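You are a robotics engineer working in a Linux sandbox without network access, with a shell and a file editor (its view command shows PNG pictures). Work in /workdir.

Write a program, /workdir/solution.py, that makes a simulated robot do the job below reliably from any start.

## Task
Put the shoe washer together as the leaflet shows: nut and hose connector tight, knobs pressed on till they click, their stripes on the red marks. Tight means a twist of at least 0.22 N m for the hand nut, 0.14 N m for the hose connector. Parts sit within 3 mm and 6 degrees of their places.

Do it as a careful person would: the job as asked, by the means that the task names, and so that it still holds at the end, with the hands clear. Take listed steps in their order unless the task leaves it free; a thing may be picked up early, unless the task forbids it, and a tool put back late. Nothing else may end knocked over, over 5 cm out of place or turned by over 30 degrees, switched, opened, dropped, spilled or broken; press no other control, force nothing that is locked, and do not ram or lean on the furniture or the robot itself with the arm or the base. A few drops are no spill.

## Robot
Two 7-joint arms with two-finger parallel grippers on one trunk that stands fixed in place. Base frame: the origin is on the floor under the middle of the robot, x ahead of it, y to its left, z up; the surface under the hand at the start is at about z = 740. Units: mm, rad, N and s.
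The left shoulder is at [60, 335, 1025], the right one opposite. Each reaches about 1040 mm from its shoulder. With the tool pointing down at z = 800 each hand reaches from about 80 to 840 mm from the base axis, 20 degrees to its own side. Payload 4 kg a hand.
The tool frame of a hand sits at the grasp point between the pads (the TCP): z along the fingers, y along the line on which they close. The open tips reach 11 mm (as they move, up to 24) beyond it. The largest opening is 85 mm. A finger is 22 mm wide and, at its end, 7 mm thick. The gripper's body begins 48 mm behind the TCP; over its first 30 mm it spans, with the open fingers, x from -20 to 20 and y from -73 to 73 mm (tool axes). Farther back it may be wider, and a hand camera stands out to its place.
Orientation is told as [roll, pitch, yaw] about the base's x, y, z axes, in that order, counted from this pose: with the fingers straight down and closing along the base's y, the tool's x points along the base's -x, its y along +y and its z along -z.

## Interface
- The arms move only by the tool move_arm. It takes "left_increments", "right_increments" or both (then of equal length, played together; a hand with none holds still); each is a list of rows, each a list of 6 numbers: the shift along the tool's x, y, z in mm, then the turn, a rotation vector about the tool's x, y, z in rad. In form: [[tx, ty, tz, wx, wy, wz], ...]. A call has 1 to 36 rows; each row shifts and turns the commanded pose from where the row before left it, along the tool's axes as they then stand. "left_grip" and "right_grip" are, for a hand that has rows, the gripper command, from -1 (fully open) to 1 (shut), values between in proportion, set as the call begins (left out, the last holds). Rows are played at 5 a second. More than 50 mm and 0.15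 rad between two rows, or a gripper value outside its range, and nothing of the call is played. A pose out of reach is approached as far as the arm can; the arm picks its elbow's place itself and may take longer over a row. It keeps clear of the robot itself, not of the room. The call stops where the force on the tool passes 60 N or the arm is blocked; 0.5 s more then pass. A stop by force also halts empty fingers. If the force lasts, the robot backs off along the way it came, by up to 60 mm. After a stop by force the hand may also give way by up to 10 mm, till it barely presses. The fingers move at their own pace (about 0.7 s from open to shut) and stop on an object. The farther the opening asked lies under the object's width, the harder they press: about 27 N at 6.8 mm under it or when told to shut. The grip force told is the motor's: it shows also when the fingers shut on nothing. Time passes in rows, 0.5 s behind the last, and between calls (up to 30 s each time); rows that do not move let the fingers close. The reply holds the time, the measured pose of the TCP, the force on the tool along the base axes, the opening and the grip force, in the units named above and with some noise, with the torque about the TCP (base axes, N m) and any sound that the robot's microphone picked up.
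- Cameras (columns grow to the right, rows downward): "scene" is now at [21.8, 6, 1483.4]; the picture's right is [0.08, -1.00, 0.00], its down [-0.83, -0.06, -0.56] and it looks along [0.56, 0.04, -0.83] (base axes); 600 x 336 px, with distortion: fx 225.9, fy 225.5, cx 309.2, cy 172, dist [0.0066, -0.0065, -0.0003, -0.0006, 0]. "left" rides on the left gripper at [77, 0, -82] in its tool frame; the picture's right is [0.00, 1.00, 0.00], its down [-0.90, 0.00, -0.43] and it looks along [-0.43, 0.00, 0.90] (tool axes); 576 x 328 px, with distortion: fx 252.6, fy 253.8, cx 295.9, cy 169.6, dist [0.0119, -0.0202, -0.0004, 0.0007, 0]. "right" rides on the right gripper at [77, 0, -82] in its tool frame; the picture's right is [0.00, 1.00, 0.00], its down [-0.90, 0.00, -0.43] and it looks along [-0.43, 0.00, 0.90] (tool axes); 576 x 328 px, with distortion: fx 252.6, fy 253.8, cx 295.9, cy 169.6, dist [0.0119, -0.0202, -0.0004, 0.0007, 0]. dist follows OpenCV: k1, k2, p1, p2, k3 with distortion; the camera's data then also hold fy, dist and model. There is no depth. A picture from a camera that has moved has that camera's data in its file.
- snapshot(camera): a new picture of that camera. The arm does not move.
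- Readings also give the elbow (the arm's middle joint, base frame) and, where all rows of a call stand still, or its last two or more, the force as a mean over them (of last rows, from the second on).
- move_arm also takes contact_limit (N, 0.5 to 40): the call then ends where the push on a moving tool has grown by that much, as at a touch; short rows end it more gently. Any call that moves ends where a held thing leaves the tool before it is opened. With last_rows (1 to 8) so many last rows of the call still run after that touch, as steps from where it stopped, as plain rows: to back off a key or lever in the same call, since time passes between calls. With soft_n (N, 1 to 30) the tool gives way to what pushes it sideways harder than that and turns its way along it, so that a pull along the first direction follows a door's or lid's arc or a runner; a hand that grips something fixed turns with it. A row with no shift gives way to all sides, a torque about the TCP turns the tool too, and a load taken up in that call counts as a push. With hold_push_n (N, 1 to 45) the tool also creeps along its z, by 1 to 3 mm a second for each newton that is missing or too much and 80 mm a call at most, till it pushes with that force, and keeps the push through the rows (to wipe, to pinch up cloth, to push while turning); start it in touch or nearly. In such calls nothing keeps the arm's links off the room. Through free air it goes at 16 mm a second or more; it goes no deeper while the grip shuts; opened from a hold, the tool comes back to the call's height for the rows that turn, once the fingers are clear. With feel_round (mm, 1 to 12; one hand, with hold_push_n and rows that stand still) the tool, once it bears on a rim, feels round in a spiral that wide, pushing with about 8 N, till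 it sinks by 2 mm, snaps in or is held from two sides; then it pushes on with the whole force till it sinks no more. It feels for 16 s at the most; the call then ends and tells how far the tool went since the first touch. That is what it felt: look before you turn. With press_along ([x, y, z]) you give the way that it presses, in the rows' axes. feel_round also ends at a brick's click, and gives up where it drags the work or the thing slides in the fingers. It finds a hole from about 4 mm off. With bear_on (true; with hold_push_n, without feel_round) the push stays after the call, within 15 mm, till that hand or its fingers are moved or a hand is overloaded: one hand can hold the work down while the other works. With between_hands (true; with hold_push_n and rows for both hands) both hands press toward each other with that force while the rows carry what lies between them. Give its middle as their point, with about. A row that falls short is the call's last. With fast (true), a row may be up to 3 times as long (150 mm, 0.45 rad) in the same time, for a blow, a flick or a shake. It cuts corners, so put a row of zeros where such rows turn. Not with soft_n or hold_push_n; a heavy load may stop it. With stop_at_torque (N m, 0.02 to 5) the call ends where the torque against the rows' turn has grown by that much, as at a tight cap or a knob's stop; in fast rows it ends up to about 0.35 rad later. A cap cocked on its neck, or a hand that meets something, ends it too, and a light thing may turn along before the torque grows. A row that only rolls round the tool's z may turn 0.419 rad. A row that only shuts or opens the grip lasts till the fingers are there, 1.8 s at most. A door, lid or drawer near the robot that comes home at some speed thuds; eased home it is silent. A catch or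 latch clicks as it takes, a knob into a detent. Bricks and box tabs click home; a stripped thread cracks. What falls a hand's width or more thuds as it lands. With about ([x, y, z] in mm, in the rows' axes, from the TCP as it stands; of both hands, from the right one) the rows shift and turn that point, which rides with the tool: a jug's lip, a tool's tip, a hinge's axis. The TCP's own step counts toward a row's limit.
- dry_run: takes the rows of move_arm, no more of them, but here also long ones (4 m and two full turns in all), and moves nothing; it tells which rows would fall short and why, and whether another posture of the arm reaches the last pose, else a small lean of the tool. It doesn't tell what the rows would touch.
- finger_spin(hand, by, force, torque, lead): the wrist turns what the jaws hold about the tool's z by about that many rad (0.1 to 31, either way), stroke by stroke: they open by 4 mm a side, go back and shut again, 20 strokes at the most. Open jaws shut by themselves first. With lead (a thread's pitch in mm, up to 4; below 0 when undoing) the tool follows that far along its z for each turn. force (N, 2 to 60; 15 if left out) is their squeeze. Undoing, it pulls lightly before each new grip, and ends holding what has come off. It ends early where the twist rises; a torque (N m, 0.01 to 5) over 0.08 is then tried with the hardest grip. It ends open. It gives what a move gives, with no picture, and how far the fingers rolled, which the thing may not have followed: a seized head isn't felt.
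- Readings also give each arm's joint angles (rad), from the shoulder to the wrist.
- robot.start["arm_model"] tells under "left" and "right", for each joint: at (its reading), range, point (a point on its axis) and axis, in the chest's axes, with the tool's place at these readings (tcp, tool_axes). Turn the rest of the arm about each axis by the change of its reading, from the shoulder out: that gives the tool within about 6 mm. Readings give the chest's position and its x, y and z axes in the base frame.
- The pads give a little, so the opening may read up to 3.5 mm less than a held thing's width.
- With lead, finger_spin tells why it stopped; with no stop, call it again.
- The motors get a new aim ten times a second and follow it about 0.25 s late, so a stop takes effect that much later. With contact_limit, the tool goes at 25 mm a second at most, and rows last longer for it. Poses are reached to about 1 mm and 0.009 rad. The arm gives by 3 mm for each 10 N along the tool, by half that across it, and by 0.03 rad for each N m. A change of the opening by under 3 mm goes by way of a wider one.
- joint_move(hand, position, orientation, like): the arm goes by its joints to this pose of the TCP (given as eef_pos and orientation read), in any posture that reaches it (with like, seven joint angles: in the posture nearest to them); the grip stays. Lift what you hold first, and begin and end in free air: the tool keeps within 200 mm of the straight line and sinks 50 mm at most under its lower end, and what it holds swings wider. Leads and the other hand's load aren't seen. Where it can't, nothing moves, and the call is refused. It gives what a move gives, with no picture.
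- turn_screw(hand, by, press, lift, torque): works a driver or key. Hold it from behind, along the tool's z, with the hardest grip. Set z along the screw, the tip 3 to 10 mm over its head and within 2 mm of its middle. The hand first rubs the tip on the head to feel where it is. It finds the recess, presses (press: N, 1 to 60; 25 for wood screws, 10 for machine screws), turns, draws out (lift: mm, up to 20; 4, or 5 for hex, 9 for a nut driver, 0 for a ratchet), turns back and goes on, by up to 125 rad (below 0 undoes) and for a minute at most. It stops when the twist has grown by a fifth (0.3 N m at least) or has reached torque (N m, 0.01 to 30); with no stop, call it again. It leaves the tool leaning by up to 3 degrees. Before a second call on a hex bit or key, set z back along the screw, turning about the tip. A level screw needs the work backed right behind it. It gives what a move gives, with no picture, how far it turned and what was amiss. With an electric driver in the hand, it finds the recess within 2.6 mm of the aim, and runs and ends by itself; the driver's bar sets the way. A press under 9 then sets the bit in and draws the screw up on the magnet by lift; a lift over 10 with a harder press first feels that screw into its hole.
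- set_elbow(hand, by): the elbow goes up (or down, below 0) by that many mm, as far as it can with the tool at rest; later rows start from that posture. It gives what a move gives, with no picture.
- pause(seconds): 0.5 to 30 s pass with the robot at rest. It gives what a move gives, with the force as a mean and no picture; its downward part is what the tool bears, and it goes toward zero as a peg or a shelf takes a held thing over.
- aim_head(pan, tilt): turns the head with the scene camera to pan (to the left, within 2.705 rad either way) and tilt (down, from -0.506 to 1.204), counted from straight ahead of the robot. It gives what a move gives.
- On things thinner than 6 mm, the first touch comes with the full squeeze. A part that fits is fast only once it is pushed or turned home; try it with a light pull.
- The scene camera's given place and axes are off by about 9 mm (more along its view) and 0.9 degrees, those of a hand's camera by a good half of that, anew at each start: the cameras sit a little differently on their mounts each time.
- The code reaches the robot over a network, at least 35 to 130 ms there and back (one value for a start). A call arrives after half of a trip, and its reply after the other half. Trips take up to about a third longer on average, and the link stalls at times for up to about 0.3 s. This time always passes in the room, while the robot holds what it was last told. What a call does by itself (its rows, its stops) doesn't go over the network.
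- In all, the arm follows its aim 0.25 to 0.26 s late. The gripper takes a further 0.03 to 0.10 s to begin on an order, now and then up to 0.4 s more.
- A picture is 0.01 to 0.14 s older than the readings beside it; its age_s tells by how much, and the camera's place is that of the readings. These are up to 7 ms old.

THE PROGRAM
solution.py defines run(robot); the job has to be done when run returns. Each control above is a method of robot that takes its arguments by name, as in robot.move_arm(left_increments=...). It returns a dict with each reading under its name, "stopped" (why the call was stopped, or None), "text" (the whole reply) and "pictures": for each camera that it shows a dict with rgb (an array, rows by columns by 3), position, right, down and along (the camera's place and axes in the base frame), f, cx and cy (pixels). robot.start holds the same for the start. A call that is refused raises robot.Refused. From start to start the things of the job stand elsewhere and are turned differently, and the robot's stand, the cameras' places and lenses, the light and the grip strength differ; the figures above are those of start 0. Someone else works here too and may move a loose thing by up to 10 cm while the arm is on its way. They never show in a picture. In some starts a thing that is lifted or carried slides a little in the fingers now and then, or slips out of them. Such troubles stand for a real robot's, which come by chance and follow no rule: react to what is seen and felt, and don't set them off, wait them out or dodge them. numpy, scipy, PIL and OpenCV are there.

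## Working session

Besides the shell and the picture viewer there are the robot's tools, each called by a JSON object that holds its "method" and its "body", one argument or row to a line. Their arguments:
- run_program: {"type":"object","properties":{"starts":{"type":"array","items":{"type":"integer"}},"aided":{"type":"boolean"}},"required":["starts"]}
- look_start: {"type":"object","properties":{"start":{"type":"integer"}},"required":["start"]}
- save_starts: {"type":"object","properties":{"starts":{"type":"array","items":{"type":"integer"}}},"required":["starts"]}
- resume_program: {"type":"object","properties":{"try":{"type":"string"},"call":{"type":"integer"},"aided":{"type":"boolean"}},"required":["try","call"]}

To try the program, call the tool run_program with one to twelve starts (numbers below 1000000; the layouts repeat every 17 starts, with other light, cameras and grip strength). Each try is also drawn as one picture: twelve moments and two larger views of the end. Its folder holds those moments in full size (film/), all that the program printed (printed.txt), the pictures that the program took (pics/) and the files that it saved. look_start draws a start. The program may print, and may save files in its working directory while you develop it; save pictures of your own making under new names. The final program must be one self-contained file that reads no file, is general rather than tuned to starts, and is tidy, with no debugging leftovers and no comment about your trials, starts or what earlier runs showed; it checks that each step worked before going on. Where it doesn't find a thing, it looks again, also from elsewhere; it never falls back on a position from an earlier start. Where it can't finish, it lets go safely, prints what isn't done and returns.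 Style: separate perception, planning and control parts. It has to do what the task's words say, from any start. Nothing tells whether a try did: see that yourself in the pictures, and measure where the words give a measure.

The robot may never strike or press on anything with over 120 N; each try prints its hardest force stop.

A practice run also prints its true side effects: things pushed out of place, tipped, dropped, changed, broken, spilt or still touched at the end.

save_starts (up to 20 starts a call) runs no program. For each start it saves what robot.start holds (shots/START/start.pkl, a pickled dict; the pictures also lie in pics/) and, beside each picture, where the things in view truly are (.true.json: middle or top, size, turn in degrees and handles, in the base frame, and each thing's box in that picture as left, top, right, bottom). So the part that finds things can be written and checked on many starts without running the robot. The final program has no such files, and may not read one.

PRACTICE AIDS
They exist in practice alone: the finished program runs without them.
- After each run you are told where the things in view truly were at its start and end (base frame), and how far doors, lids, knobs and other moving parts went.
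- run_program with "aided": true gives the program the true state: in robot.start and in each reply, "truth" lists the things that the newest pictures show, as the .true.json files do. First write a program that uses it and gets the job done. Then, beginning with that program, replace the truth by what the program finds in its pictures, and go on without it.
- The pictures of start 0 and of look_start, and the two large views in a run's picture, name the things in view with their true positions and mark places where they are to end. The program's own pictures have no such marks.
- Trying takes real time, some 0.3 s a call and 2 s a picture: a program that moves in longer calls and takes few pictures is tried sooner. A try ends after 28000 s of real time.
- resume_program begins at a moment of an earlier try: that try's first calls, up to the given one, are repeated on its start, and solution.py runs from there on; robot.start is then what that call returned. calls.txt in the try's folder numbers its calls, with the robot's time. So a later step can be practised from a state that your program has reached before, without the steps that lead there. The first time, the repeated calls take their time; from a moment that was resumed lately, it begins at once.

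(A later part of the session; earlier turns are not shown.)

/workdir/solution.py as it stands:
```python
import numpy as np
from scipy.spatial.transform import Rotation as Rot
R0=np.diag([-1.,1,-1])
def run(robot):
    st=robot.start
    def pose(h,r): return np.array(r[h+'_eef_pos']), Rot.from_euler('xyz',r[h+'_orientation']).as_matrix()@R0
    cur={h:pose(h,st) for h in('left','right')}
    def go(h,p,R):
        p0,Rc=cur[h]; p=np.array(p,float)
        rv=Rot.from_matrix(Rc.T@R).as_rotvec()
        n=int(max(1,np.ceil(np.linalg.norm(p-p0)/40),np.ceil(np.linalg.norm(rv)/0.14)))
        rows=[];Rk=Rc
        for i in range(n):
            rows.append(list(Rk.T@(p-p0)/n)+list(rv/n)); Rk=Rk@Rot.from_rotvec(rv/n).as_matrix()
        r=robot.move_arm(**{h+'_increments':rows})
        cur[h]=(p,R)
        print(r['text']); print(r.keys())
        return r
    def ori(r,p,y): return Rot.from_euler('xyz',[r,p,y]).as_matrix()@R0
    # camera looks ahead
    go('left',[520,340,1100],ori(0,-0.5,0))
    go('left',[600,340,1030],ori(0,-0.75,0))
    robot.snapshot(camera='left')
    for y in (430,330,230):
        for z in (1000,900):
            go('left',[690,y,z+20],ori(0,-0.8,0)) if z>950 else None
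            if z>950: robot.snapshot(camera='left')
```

View /workdir/v/a.png

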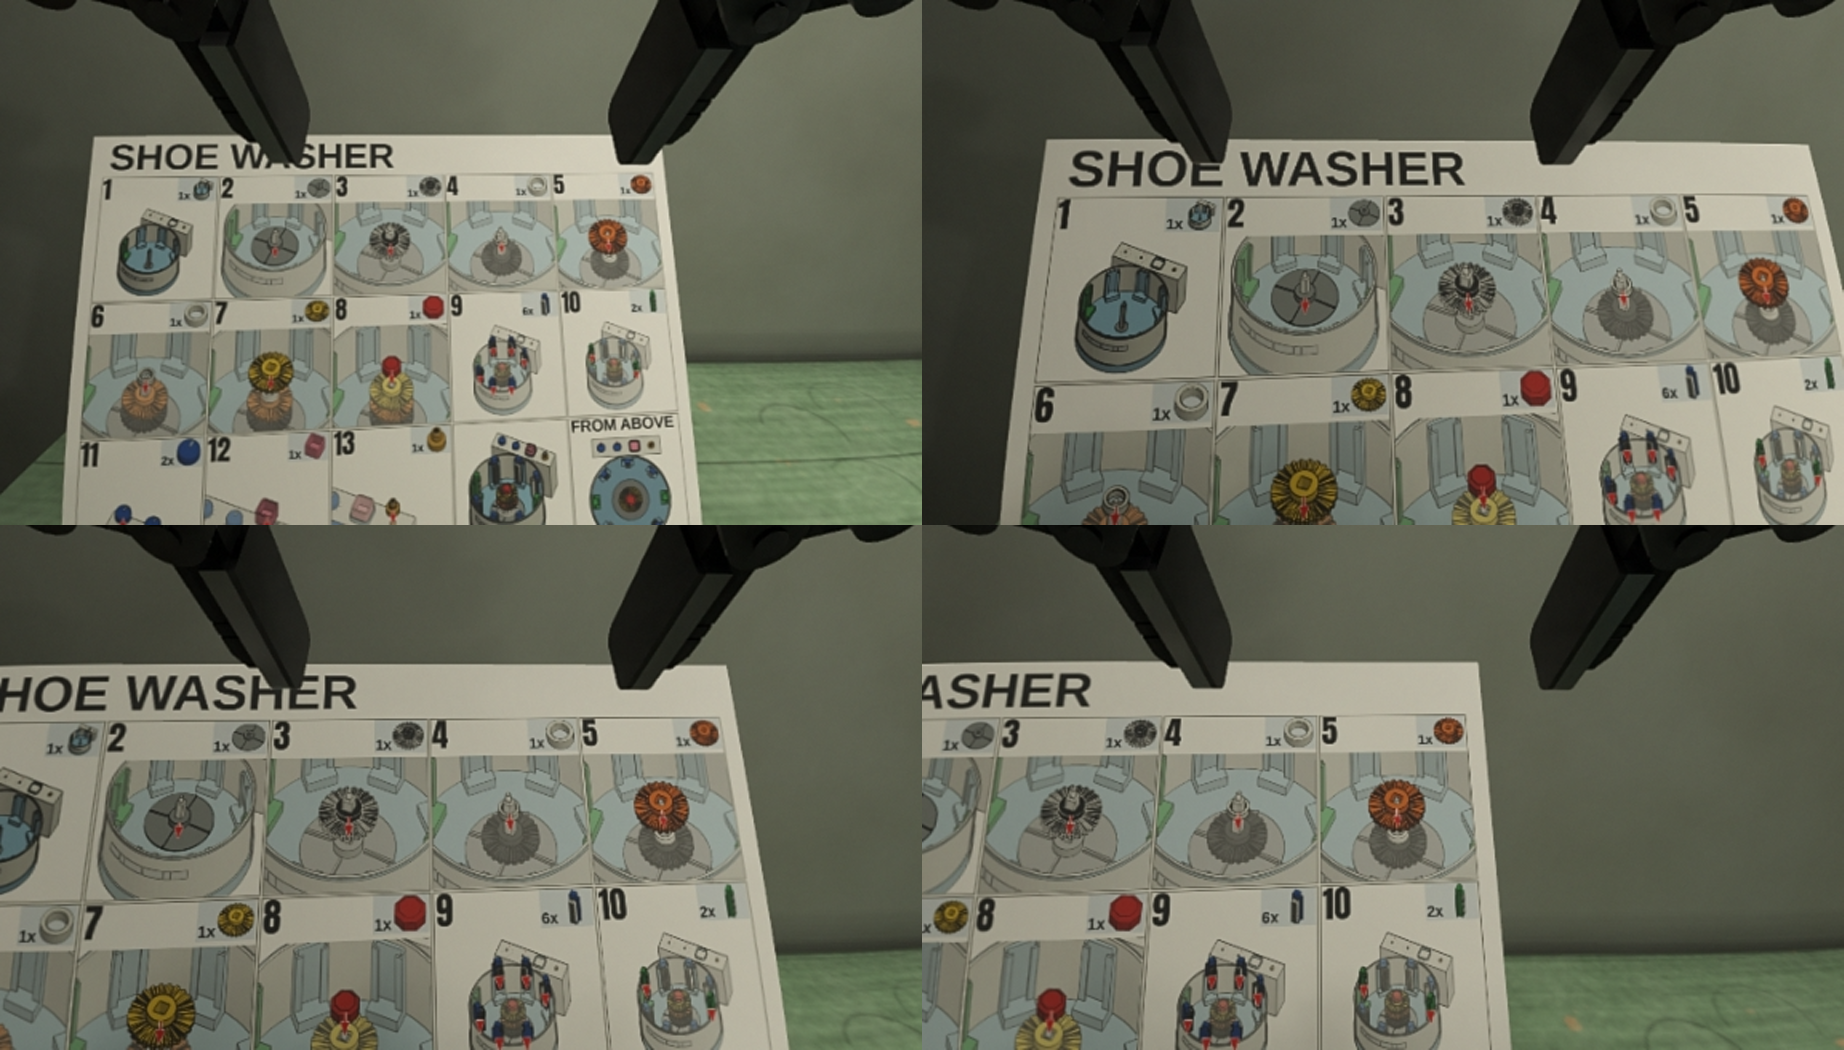

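View /workdir/runs/003_start12/film.png

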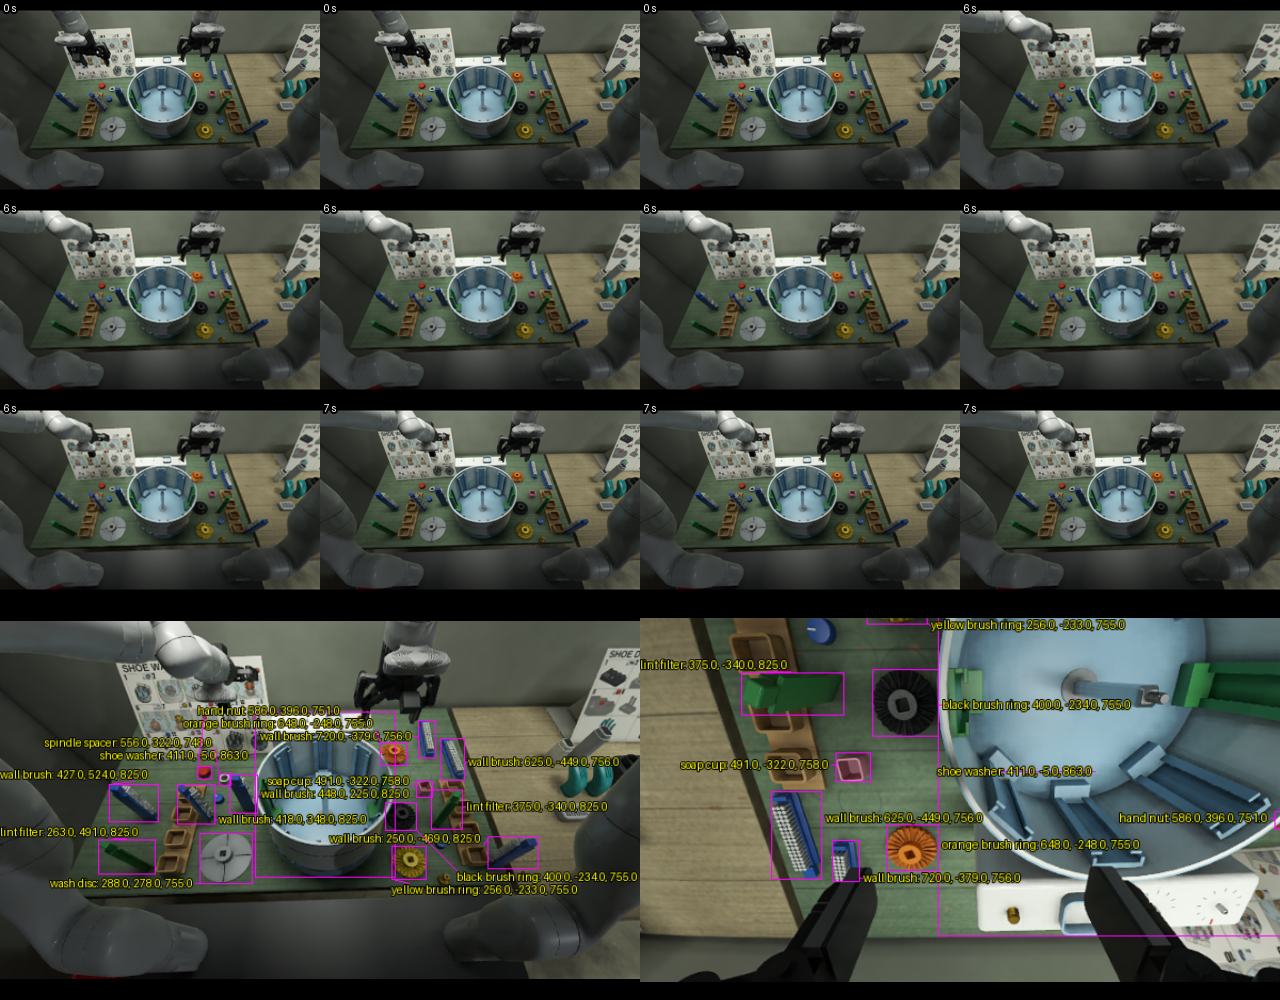

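```bash
cd /workdir; mkdir -p dev; cat > dev/probe_base.py <<'EOF'
import numpy as np, pickle, os, time
from scipy.spatial.transform import Rotation as Rot
R0=np.diag([-1.,1,-1])
def ori(r,p,y): return Rot.from_euler('xyz',[r,p,y]).as_matrix()@R0
class P:
    def __init__(s,robot):
        s.r=robot; s.last=robot.start; s.log=[]
        s.cur={h:s.pose(h) for h in('left','right')}
    def pose(s,h,r=None):
        r=r or s.last
        return np.array(r[h+'_eef_pos']), Rot.from_euler('xyz',r[h+'_orientation']).as_matrix()@R0
    def go(s,h,p,R=None,step=40,still=0,v=True,**kw):
        p0,Rc=s.cur[h]; p=np.array(p,float)
        if R is None: R=Rc
        rv=Rot.from_matrix(Rc.T@R).as_rotvec()
        n=int(max(1,np.ceil(np.linalg.norm(p-p0)/step),np.ceil(np.linalg.norm(rv)/0.14)))
        rows=[];Rk=Rc
        for i in range(n):
            rows.append(list(Rk.T@(p-p0)/n)+list(rv/n)); Rk=Rk@Rot.from_rotvec(rv/n).as_matrix()
        rows+=[[0]*6]*still
        r=s.last=s.r.move_arm(**{h+'_increments':rows},**kw)
        s.cur[h]=(p,R)
        q,Q=s.pose(h)
        if r['stopped']: s.cur[h]=(q,Q)
        if v: print('go',h,np.round(p,1),'err',np.round(q-p,1),np.round(Rot.from_matrix(Q@R.T).as_rotvec(),3),'F',r[h+'_ft_force'],r['stopped'],r[h+'_joint angles'])
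        return r
    def snap(s,h,tag=''):
        r=s.last=s.r.snapshot(camera=h)
        s.log.append((tag,h,r)); return r
    def look(s,h,target,dist,yaw,pitch,tag=''):
        R=ori(0,pitch,yaw)
        al=R@np.array([-.43,0,.903]); c=np.array(target)-al*dist
        p=c-R@np.array([77,0,-82.])
        s.go(h,p,R,still=2); return s.snap(h,tag)
    def save(s,name):
        pickle.dump(s.log,open(name,'wb'))
EOF
cat dev/probe_base.py > solution.py; cat >> solution.py <<'EOF'
def run(robot):
    print(os.getcwd(), os.listdir('.'), os.path.exists('/workdir/dev'))
    print([a for a in dir(robot) if not a.startswith('_')])
    s=P(robot)
    s.go('right',[350,-420,1150],ori(0,0,0))
    s.go('left',[450,200,1150],ori(0,0,0))
    for i in range(3): s.go('left',[450,200,1150],ori(0,0,0))
    for yaw in (0,0.8,1.6,2.4,3.1):
        s.look('left',[455,0,860],340,yaw,0.25,'tub')
    s.look('left',[455,0,860],340,1.6,0.25,'tub')
    s.look('left',[455,0,860],340,0,0.25,'tub')
    s.look('left',[455,0,860],340,-0.8,0.25,'tub')
    s.look('left',[455,0,900],260,0,0.44,'top')
    s.go('left',[470,0,1060],ori(0,0.2,0))
    for yaw in (0,1.57):
        s.go('left',[450,0,1060],ori(0,0.0,yaw))
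        s.go('left',[450,0,960],ori(0,0.0,yaw),still=2); s.snap('left','spindle')
        s.go('left',[450,0,1060],ori(0,0.0,yaw))
    for yaw in (1.57,0):
      for y in (90,20,-80):
        s.go('left',[645,y,1060],ori(0,0,yaw),still=2); s.snap('left','console')
    s.go('left',[645,90,1030],ori(0,0,0),still=2); s.snap('left','console')
    s.go('left',[620,330,1100],ori(0,0,0))
    s.go('left',[660,420,1000],ori(0,-0.3,0),still=2); s.snap('left','leaflet')
    s.go('left',[680,330,1000],ori(0,-0.3,0),still=2); s.snap('left','leaflet')
    s.save('log.pkl')
EOF
```

```text
(no output)
```

{"method": "run_program", "body": {
  "starts": [0],
  "aided": true
}}

```text
start 0: the program ran to its end; ended at 65 s after 51 calls; force stops 0; side effects: none; picture: runs/004_start0/film.png
truly, at the start (base frame, mm): shoe washer middle [482.0, 0.0, 863.0], turned -90.0 degrees; wall brush middle [415.0, 527.0, 825.0], turned 37.0 degrees; wall brush middle [325.0, 496.0, 825.0], turned -11.0 degrees; lint filter middle [649.0, 195.0, 825.0], turned 89.0 degrees; wall brush middle [581.0, 200.0, 825.0], turned -111.0 degrees; wall brush middle [290.0, -410.0, 835.0], turned -90.0 degrees; wall brush middle [366.0, -465.0, 825.0], turned 172.0 degrees; lint filter middle [719.0, -444.0, 825.0], turned 17.0 degrees; wall brush middle [552.0, -230.0, 825.0], turned -35.0 degrees; wash disc middle [354.0, 258.0, 755.0], turned -86.0 degrees; black brush ring middle [448.0, -232.0, 755.0], turned -80.0 degrees; orange brush ring middle [707.0, -254.0, 755.0], turned 86.0 degrees; spindle spacer middle [493.0, 232.0, 748.0], turned -99.0 degrees; yellow brush ring middle [291.0, -239.0, 755.0], turned -35.0 degrees; soap cup middle [448.0, -326.0, 758.0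], turned -97.0 degrees; hand nut middle [621.0, 325.0, 751.0], turned 168.0 degrees
truly, at the end (base frame, mm): shoe washer middle [482.0, 0.0, 863.0], turned -90.0 degrees; wall brush middle [415.0, 527.0, 825.0], turned 37.0 degrees; wall brush middle [325.0, 496.0, 825.0], turned -11.0 degrees; lint filter middle [649.0, 195.0, 825.0], turned 89.0 degrees; wall brush middle [581.0, 200.0, 825.0], turned -111.0 degrees; wall brush middle [290.0, -410.0, 835.0], turned -90.0 degrees; wall brush middle [366.0, -465.0, 825.0], turned 172.0 degrees; lint filter middle [719.0, -444.0, 825.0], turned 17.0 degrees; wall brush middle [552.0, -230.0, 825.0], turned -35.0 degrees; wash disc middle [354.0, 258.0, 755.0], turned -86.0 degrees; black brush ring middle [448.0, -232.0, 755.0], turned -80.0 degrees; spindle spacer middle [760.0, 37.0, 748.0], turned 160.0 degrees; orange brush ring middle [707.0, -254.0, 755.0], turned 86.0 degrees; spindle spacer middle [493.0, 232.0, 748.0], turned -99.0 degrees; yellow brush ring middle [291.0, -239.0, 755.0], turned -35.0 degrees; soap cup middle [448.0, -326.0, 758.0], turned -97.0 degrees
055 -0.122 -0.487] F [0.0, -0.3, -0.8] None [0.492, 0.527, -0.325, 1.058, 0.119, 1.639, 2.855]
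go left [ 450.    0. 1060.] err [-21.7  24.6  21.6] [-0.054 -0.121 -0.492] F [0.7, 0.1, -0.7] None [0.456, 0.328, -0.342, 1.379, 0.126, 1.325, 2.838]
go left [450.   0. 960.] err [-12.1  15.4  21.8] [-0.054 -0.12  -0.491] F [-0.1, -0.7, -0.2] None [0.459, 0.424, -0.342, 1.569, 0.175, 1.047, 2.791]
go left [ 450.    0. 1060.] err [-22.3  23.8  22.3] [-0.055 -0.121 -0.492] F [0.5, -0.5, -0.4] None [0.435, 0.33, -0.375, 1.375, 0.138, 1.328, 2.826]
go left [ 450.    0. 1060.] err [-21.1  23.4  20.6] [-0.055 -0.119 -0.488] F [-0.4, -0.5, 0.4] None [0.635, 0.311, -0.082, 1.382, 0.03, 1.319, 1.344]
go left [450.   0. 960.] err [-11.6  16.4  23.4] [-0.054 -0.119 -0.49 ] F [-0.6, -0.2, -0.5] None [0.654, 0.398, -0.052, 1.574, 0.028, 1.042, 1.347]
go left [ 450.    0. 1060.] err [-21.7  23.4  22. ] [-0.056 -0.12  -0.489] F [0.7, -0.8, -0.4] None [0.646, 0.309, -0.068, 1.381, 0.026, 1.321, 1.347]
go left [ 645.   90. 1060.] err [ -2.2 -78.1  45. ] [-0.054 -0.119 -0.489] F [-0.1, -0.4, -0.3] None [0.485, 0.993, -0.033, 0.056, 0.007, 1.967, 1.562]
go left [ 645.   20. 1060.] err [-38.1 -69.8  45.8] [-0.056 -0.124 -0.491] F [0.5, -0.8, -0.5] None [0.597, 1.004, -0.243, 0.037, 0.227, 1.967, 1.45]
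go left [ 645.  -80. 1060.] err [-38.1  30.2  45.9] [-0.055 -0.125 -0.489] F [1.0, 0.2, -0.5] None [0.597, 1.002, -0.243, 0.042, 0.229, 1.963, 1.45]
go left [ 645.   90. 1060.] err [37.3  6.7 39.4] [-0.06  -0.125 -0.422] F [0.5, 0.4, -0.1] None [0.272, 1.065, -1.901, 0.194, 1.766, 1.993, 3.065]
go left [ 645.   20. 1060.] err [ 8.9 12.4 42.1] [-0.06  -0.127 -0.422] F [-0.3, -1.0, -0.1] None [0.384, 1.056, -1.852, 0.192, 1.735, 1.99, 2.96]
go left [ 645.  -80. 1060.] err [-25.2  40.3  44.2] [-0.06  -0.135 -0.422] F [-0.3, -0.1, -0.4] None [0.586, 1.038, -1.765, 0.035, 1.744, 1.963, 2.939]
go left [ 645.   90. 1030.] err [46.4 25.6 39.3] [-0.06  -0.135 -0.422] F [-0.3, -0.1, 0.4] None [0.124, 1.124, -1.864, 0.442, 1.628, 1.951, 2.948]
go left [ 620.  330. 1100.] err [  85.4 -167.3  -18.8] [-0.062 -0.134 -0.423] F [-0.8, -0.1, -0.5] None [0.086, 1.107, -1.894, 0.353, 1.677, 1.972, 3.074]
go left [ 660.  420. 1000.] err [ 130.1 -199.6  -14.5] [-0.063 -0.136 -0.416] F [-0.1, -0.5, 0.7] None [-0.284, 1.332, -1.92, 0.906, 1.663, 1.55, 2.909]
go left [ 680.  330. 1000.] err [  91.9 -200.1  -10.9] [-0.063 -0.136 -0.418] F [-0.1, -0.1, 0.4] None [-0.147, 1.311, -1.887, 0.92, 1.688, 1.55, 2.761]
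```

```bash
cd /workdir; head -20 runs/004_start0/printed.txt | cut -c1-400; ls runs/004_start0 runs/004_start0/pics | head -70 | tr '\n' ' '
```

```text
/workdir/runs/004_start0 ['.link', 'solution.py', 'printed.txt', 'pics'] True
['Refused', 'start']
go right [ 350. -420. 1150.] err [-0.1 -1.5  0.3] [0.002 0.    0.002] F [-0.1, 0.0, -0.5] None [-1.616, 0.349, -1.768, 1.522, 0.342, 1.682, 3.018]
go left [ 450.  200. 1150.] err [-1.7 -0.7 -1.4] [-0.001  0.     0.   ] F [0.1, 0.2, 0.7] None [-0.112, 0.284, -0.621, 1.25, 0.162, 1.656, 2.667]
go left [ 450.  200. 1150.] err [-1.9 -0.9 -1.7] [0. 0. 0.] F [-1.1, -0.2, -0.7] None [-0.11, 0.284, -0.621, 1.25, 0.164, 1.658, 2.665]
go left [ 450.  200. 1150.] err [-1.9 -0.9 -1.6] [0. 0. 0.] F [-0.7, -0.1, -0.1] None [-0.11, 0.284, -0.621, 1.25, 0.164, 1.656, 2.665]
go left [ 450.  200. 1150.] err [-1.9 -0.9 -1.6] [0. 0. 0.] F [0.9, -0.3, 0.2] None [-0.11, 0.284, -0.621, 1.25, 0.164, 1.656, 2.665]
go left [ 443.6    0.  1095.1] err [-1.  -0.6  0.3] [-0.002  0.    -0.002] F [-1.4, 0.4, 0.3] None [0.391, 0.709, -0.62, 0.801, 0.199, 1.881, 2.271]
go left [ 447.1   -8.2 1095.1] err [0.1 0.3 0.1] [-0.006  0.003 -0.001] F [0.0, -0.6, 0.2] None [0.321, 0.567, -0.497, 1.021, 0.003, 1.614, 1.592]
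go left [ 455.3  -11.4 1095.1] err [ 0.7  0.5 -0.2] [ 0.002  0.002 -0.001] F [-0.5, -0.2, 0.2] None [0.386, 0.415, -0.33, 1.229, -0.059, 1.356, 0.871]
go left [ 463.4   -7.7 1095.1] err [ 0.6  0.5 -0.2] [-0.003 -0.004 -0.004] F [0.3, -0.6, -0.4] None [0.585, 0.335, -0.147, 1.33, 0.042, 1.227, 0.019]
go left [ 4.6640e+02 -5.0000e-01  1.0951e+03] err [-0.1 -0.2 -1. ] [ 0.002  0.003 -0.002] F [-0.4, -0.1, 0.3] None [0.787, 0.37, 0.014, 1.272, 0.164, 1.318, -0.757]
go left [ 455.3  -11.4 1095.1] err [ 0.1  0.7 -0.4] [-0.001 -0.002  0.002] F [0.6, 0.4, 0.0] None [0.377, 0.412, -0.342, 1.237, -0.054, 1.346, 0.864]
go left [ 443.6    0.  1095.1] err [-0.  -0.2 -1.1] [-0.005 -0.002 -0.001] F [0.0, -1.1, 0.0] None [0.391, 0.707, -0.611, 0.808, 0.194, 1.874, 2.276]
go left [ 447.1    8.2 1095.1] err [ 0.1 -0.9 -0.5] [ 0.002  0.002 -0.003] F [0.1, -1.1, 0.2] None [0.483, 0.775, -0.709, 0.703, 0.45, 2.025, 3.005]
go left [ 488.6    0.  1053.1] err [-26.1   5.5  26. ] [-0.049 -0.121 -0.487] F [-0.1, -0.1, 0.2] None [0.576, 0.806, -0.223, 0.597, 0.072, 2.049, 2.902]
go left [ 470.    0. 1060.] err [-24.8  14.8  24.3] [-0.055 -0.122 -0.487] F [0.0, -0.3, -0.8] None [0.492, 0.527, -0.325, 1.058, 0.119, 1.639, 2.855]
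go left [ 450.    0. 1060.] err [-21.7  24.6  21.6] [-0.054 -0.121 -0.492] F [0.7, 0.1, -0.7] None [0.456, 0.328, -0.342, 1.379, 0.126, 1.325, 2.838]
go left [450.   0. 960.] err [-12.1  15.4  21.8] [-0.054 -0.12  -0.491] F [-0.1, -0.7, -0.2] None [0.459, 0.424, -0.342, 1.569, 0.175, 1.047, 2.791]
go left [ 450.    0. 1060.] err [-22.3  23.8  22.3] [-0.055 -0.121 -0.492] F [0.5, -0.5, -0.4] None [0.435, 0.33, -0.375, 1.375, 0.138, 1.328, 2.826]
runs/004_start0: calls.txt film film.png log.pkl pics printed.txt solution.py  runs/004_start0/pics: 000_left.json 000_left.png 000_right.json 000_right.png 000_scene.json 000_scene.png 008_left.json 008_left.png 011_left.json 011_left.png 013_left.json 013_left.png 015_left.json 015_left.png 018_left.json 018_left.png 020_left.json 020_left.png 023_left.json 023_left.png 025_left.json 025_left.png 027_left.json 027_left.png 032_left.json 032_left.png 037_left.json 037_left.png 041_left.json 041_left.png 043_left.json 043_left.png 045_left.json 045_left.png 048_left.json 048_left.png 050_left.json 050_left.png 052_left.json 052_left.png 055_left.json 055_left.png 058_left.json 058_left.png 060_left.json 060_left.png 
```

```bash
cd /workdir; cat > dev/sheet.py <<'EOF'
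import cv2,sys,numpy as np
def sheet(files,out,scale=1.5,cols=2,crop=None,gain=1.0):
    ims=[]
    for f in files:
        im=cv2.imread(f) if isinstance(f,str) else f
        if crop: im=im[crop[1]:crop[3],crop[0]:crop[2]]
        if gain!=1: im=np.clip(255*(im/255.)**(1/gain),0,255).astype(np.uint8)
        im=cv2.resize(im,None,fx=scale,fy=scale,interpolation=cv2.INTER_CUBIC)
        if isinstance(f,str): cv2.putText(im,f.split('/')[-1][:-4],(4,16),0,.5,(0,255,255),1)
        ims.append(im)
    H=max(i.shape[0] for i in ims);W=max(i.shape[1] for i in ims)
    ims=[cv2.copyMakeBorder(i,0,H-i.shape[0],0,W-i.shape[1],0) for i in ims]
    while len(ims)%cols: ims.append(ims[0]*0)
    cv2.imwrite(out,np.vstack([np.hstack(ims[i:i+cols]) for i in range(0,len(ims),cols)]))
if __name__=='__main__':
    import glob
    run=glob.glob(f'/workdir/runs/{sys.argv[1]}_*')[0]
    fs=[glob.glob(f'{run}/pics/{int(n):03d}_*.png')[0] for n in sys.argv[2].split(',')]
    sheet(fs,'/workdir/v/a.png',float(sys.argv[3]) if len(sys.argv)>3 else 1.5,int(sys.argv[4]) if len(sys.argv)>4 else 2,
          [int(x) for x in sys.argv[5].split(',')] if len(sys.argv)>5 else None)
EOF
python3 dev/sheet.py 004 8,13,27,32,37,48,55,60 1.6 2
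```

```text
(no output)
```

View /workdir/v/a.png

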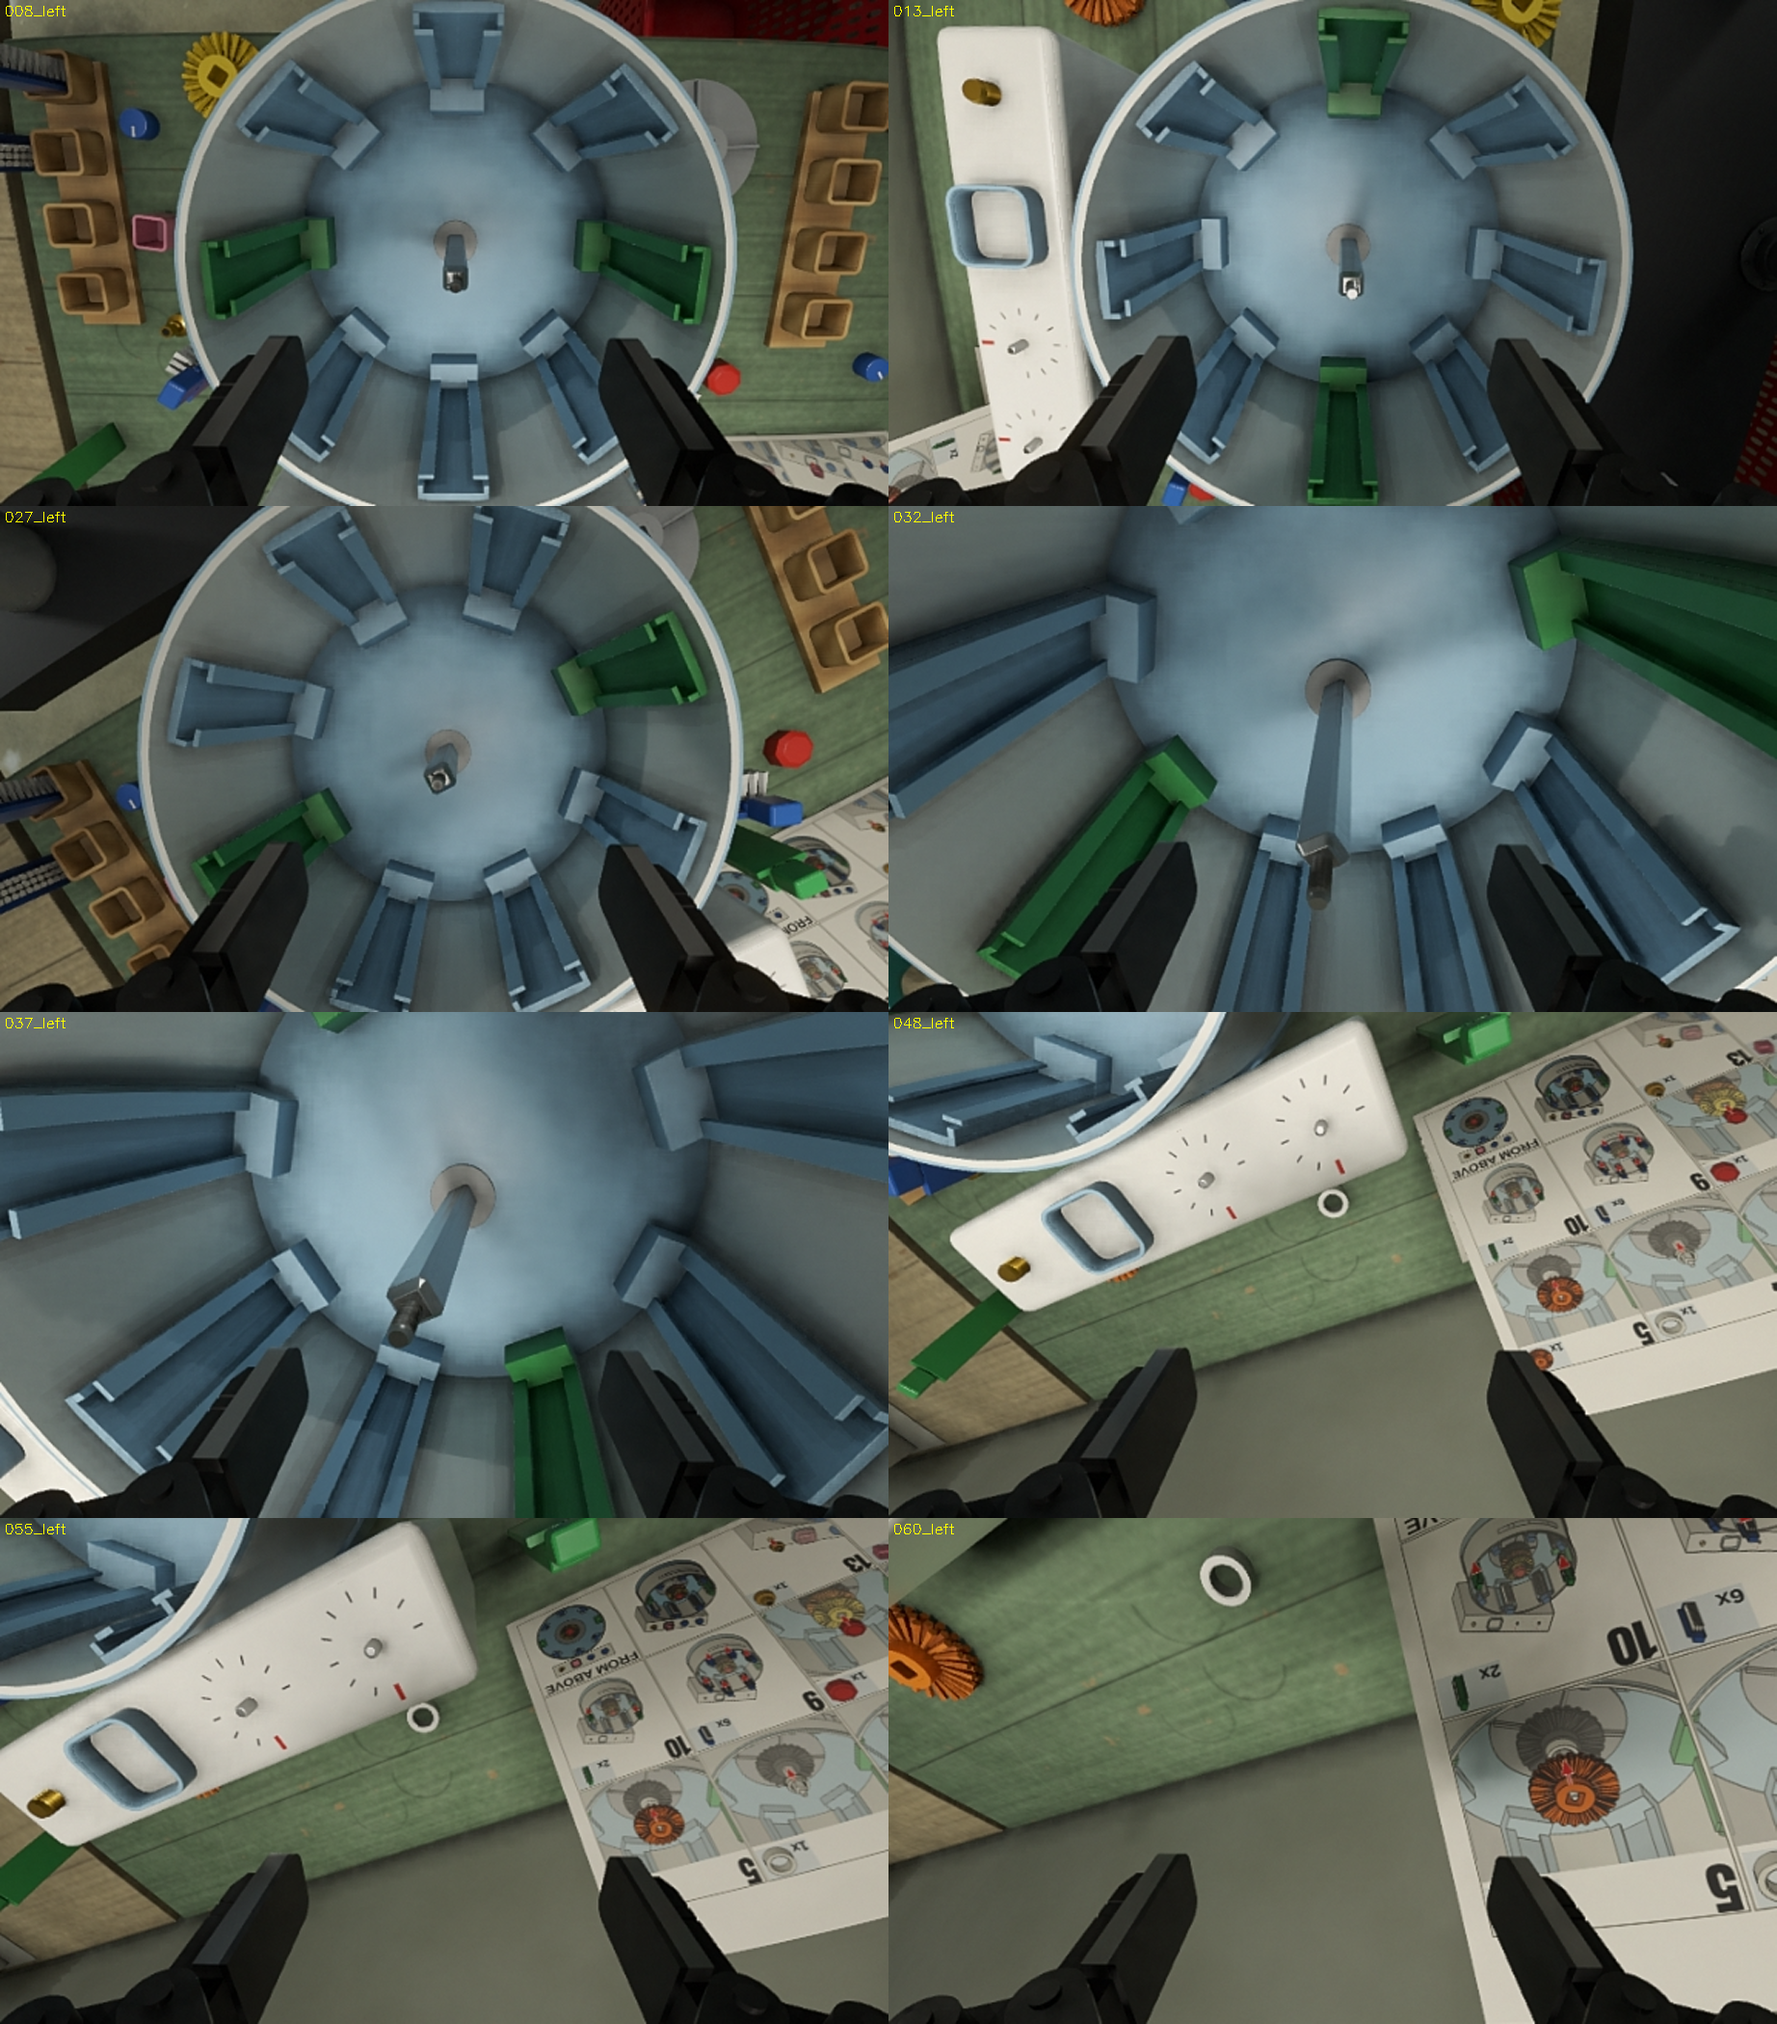

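```bash
cd /workdir; cat > dev/ba.py <<'EOF'
import cv2,numpy as np,pickle,itertools,json,glob
from scipy.spatial.transform import Rotation as Rot
from scipy.optimize import least_squares
from scipy.sparse import lil_matrix
R0=np.diag([-1.,1,-1])
class V:
    def __init__(s,pic,name=''):
        s.name=name; s.rgb=pic.get('rgb'); s.c0=np.array(pic['position'],float)
        M=np.array([pic['right'],pic['down'],pic['along']],float).T
        u,_,vt=np.linalg.svd(M); s.R0=u@vt
        s.K=np.array([[pic['f'],0,pic['cx']],[0,pic['fy'],pic['cy']],[0,0,1]]); s.dist=np.array(pic['dist'],float)
        s.set(np.zeros(6))
    def set(s,x):
        s.c=s.c0+s.R0@x[:3]; s.R=s.R0@Rot.from_rotvec(x[3:6]).as_matrix()
    def norm(s,uv): return cv2.undistortPoints(np.array(uv,float).reshape(-1,1,2),s.K,s.dist).reshape(-1,2)
    def ray(s,uv):
        n=s.norm(uv); d=np.c_[n,np.ones(len(n))]@s.R.T; return d/np.linalg.norm(d,axis=1)[:,None]
    def proj(s,P):
        q=(np.atleast_2d(P)-s.c)@s.R
        return cv2.projectPoints(q,np.zeros(3),np.zeros(3),s.K,s.dist)[0].reshape(-1,2)
    def onz(s,uv,z):
        d=s.ray(uv); return s.c+d*((z-s.c[2])/d[:,2])[:,None]
def load(run,cam):
    out={}
    run=glob.glob(f'/workdir/runs/{run}_*')[0]
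    for f in sorted(glob.glob(f'{run}/pics/*_{cam}.json')):
        p=json.load(open(f)); p['rgb']=cv2.imread(f[:-4]+'png')[:,:,::-1].copy()
        n=int(f.split('/')[-1].split('_')[0]); out[n]=V(p,n)
    return out
def tri(vs,uvs):
    A=np.zeros((3,3));b=np.zeros(3)
    for v,uv in zip(vs,uvs):
        d=v.ray([uv])[0];M=np.eye(3)-np.outer(d,d);A+=M;b+=M@v.c
    P=np.linalg.solve(A,b)
    return P,[np.round(v.proj(P)[0]-uv,1) for v,uv in zip(vs,uvs)]
def calib(views,free_f=False):
    sift=cv2.SIFT_create(contrastThreshold=0.015); F=[]
    for v in views:
        g=cv2.cvtColor(v.rgb,cv2.COLOR_RGB2GRAY)
        m=np.full(g.shape,255,np.uint8); m[205:,:215]=0; m[205:,375:]=0
        k,d=sift.detectAndCompute(g,m); uv=np.array([p.pt for p in k])-0.25; F.append((v.norm(uv),d,uv))
    obs=[]
    for i,j in itertools.combinations(range(len(views)),2):
        if np.linalg.norm(views[i].c-views[j].c)<20: continue
        for a,b in cv2.BFMatcher().knnMatch(F[i][1],F[j][1],k=2):
            if a.distance<0.75*b.distance: obs.append((i,j,*F[i][0][a.queryIdx],*F[j][0][a.trainIdx]))
    obs=np.array(obs); I=obs[:,0].astype(int);J=obs[:,1].astype(int)
    C0=np.array([v.c0 for v in views]);RR=np.array([v.R0 for v in views])
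    def res(x,I,J,obs):
        C=C0+RR@x[:3];R=RR@Rot.from_rotvec(x[3:6]).as_matrix()
        k=1+(x[6] if len(x)>6 else 0)
        a=np.einsum('nij,nj->ni',R[I],np.c_[obs[:,2:4]*k,np.ones(len(I))]);b=np.einsum('nij,nj->ni',R[J],np.c_[obs[:,4:6]*k,np.ones(len(I))])
        t=C[J]-C[I];t/=np.linalg.norm(t,axis=1)[:,None]
        e=np.einsum('ni,ni->n',t,np.cross(a,b))
        la=np.einsum('nji,nj->ni',R[I],np.cross(b,t))[:,:2];lb=np.einsum('nji,nj->ni',R[J],np.cross(t,a))[:,:2]
        return 253*e/np.sqrt((la**2).sum(1)+(lb**2).sum(1))
    x=np.zeros(7 if free_f else 6)
    for th in (15,5,2,1):
        k=abs(res(x,I,J,obs))<th
        r=least_squares(res,x,args=(I[k],J[k],obs[k]),loss='cauchy',f_scale=th/4,x_scale=[1,1,1,.003,.003,.003,.003][:len(x)]);x=r.x
    print(len(obs),k.sum(),'rms',np.sqrt(np.mean(r.fun**2)).round(2),'x',x.round(4),'sd',(np.sqrt(np.diag(np.linalg.inv(r.jac.T@r.jac)))*.4).round(4))
    for v in views: v.set(x)
    return x
if __name__=='__main__':
    vs=load('004','left'); calib(list(vs.values()),True); x=calib(list(vs.values())); np.save('/workdir/dev/cal004.npy',x)
    L=list(vs.values()); calib(L[:10]); calib(L[10:])
    log=pickle.load(open(glob.glob('/workdir/runs/004_*/log.pkl')[0],'rb'))
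    for tag,h,r in log[:6]:
        p=r['pictures'][h]; R=Rot.from_euler('xyz',r[h+'_orientation']).as_matrix()@R0
        print(R.T@(p['position']-np.array(r[h+'_eef_pos'])),R.T@p['along'],R.T@p['right'])
    print(log[-1][2]['truth'])
EOF
python3 dev/ba.py
```

```text
10963 4334 rms 0.31 x [-1.4160e-01 -3.5400e-02  5.1103e+00 -1.0500e-02  7.8000e-03 -1.0200e-02
 -1.4000e-03] sd [6.960e-02 1.109e-01 2.356e-01 2.000e-04 2.000e-04 2.000e-04 5.000e-04]
10963 4332 rms 0.31 x [-0.0993  0.0713  5.4429 -0.0104  0.0077 -0.0101] sd [6.700e-02 1.359e-01 1.711e-01 3.000e-04 1.000e-04 2.000e-04]
3598 1028 rms 0.38 x [-0.0689  0.771   5.0295 -0.0098  0.0073 -0.0102] sd [2.0100e-01 4.2500e-01 1.1257e+00 8.0000e-04 6.0000e-04 2.8000e-03]
3868 2700 rms 0.24 x [ 0.0807  0.05    5.2196 -0.0103  0.0078 -0.0105] sd [1.969e-01 3.025e-01 2.256e-01 4.000e-04 3.000e-04 3.000e-04]Traceback (most recent call last):
  File "/workdir/dev/ba.py", line 69, in <module>
    p=r['pictures'][h]; R=Rot.from_euler('xyz',r[h+'_orientation']).as_matrix()@R0
                                               ~^^^^^^^^^^^^^^^^^^
KeyError: 'left_orientation'
```

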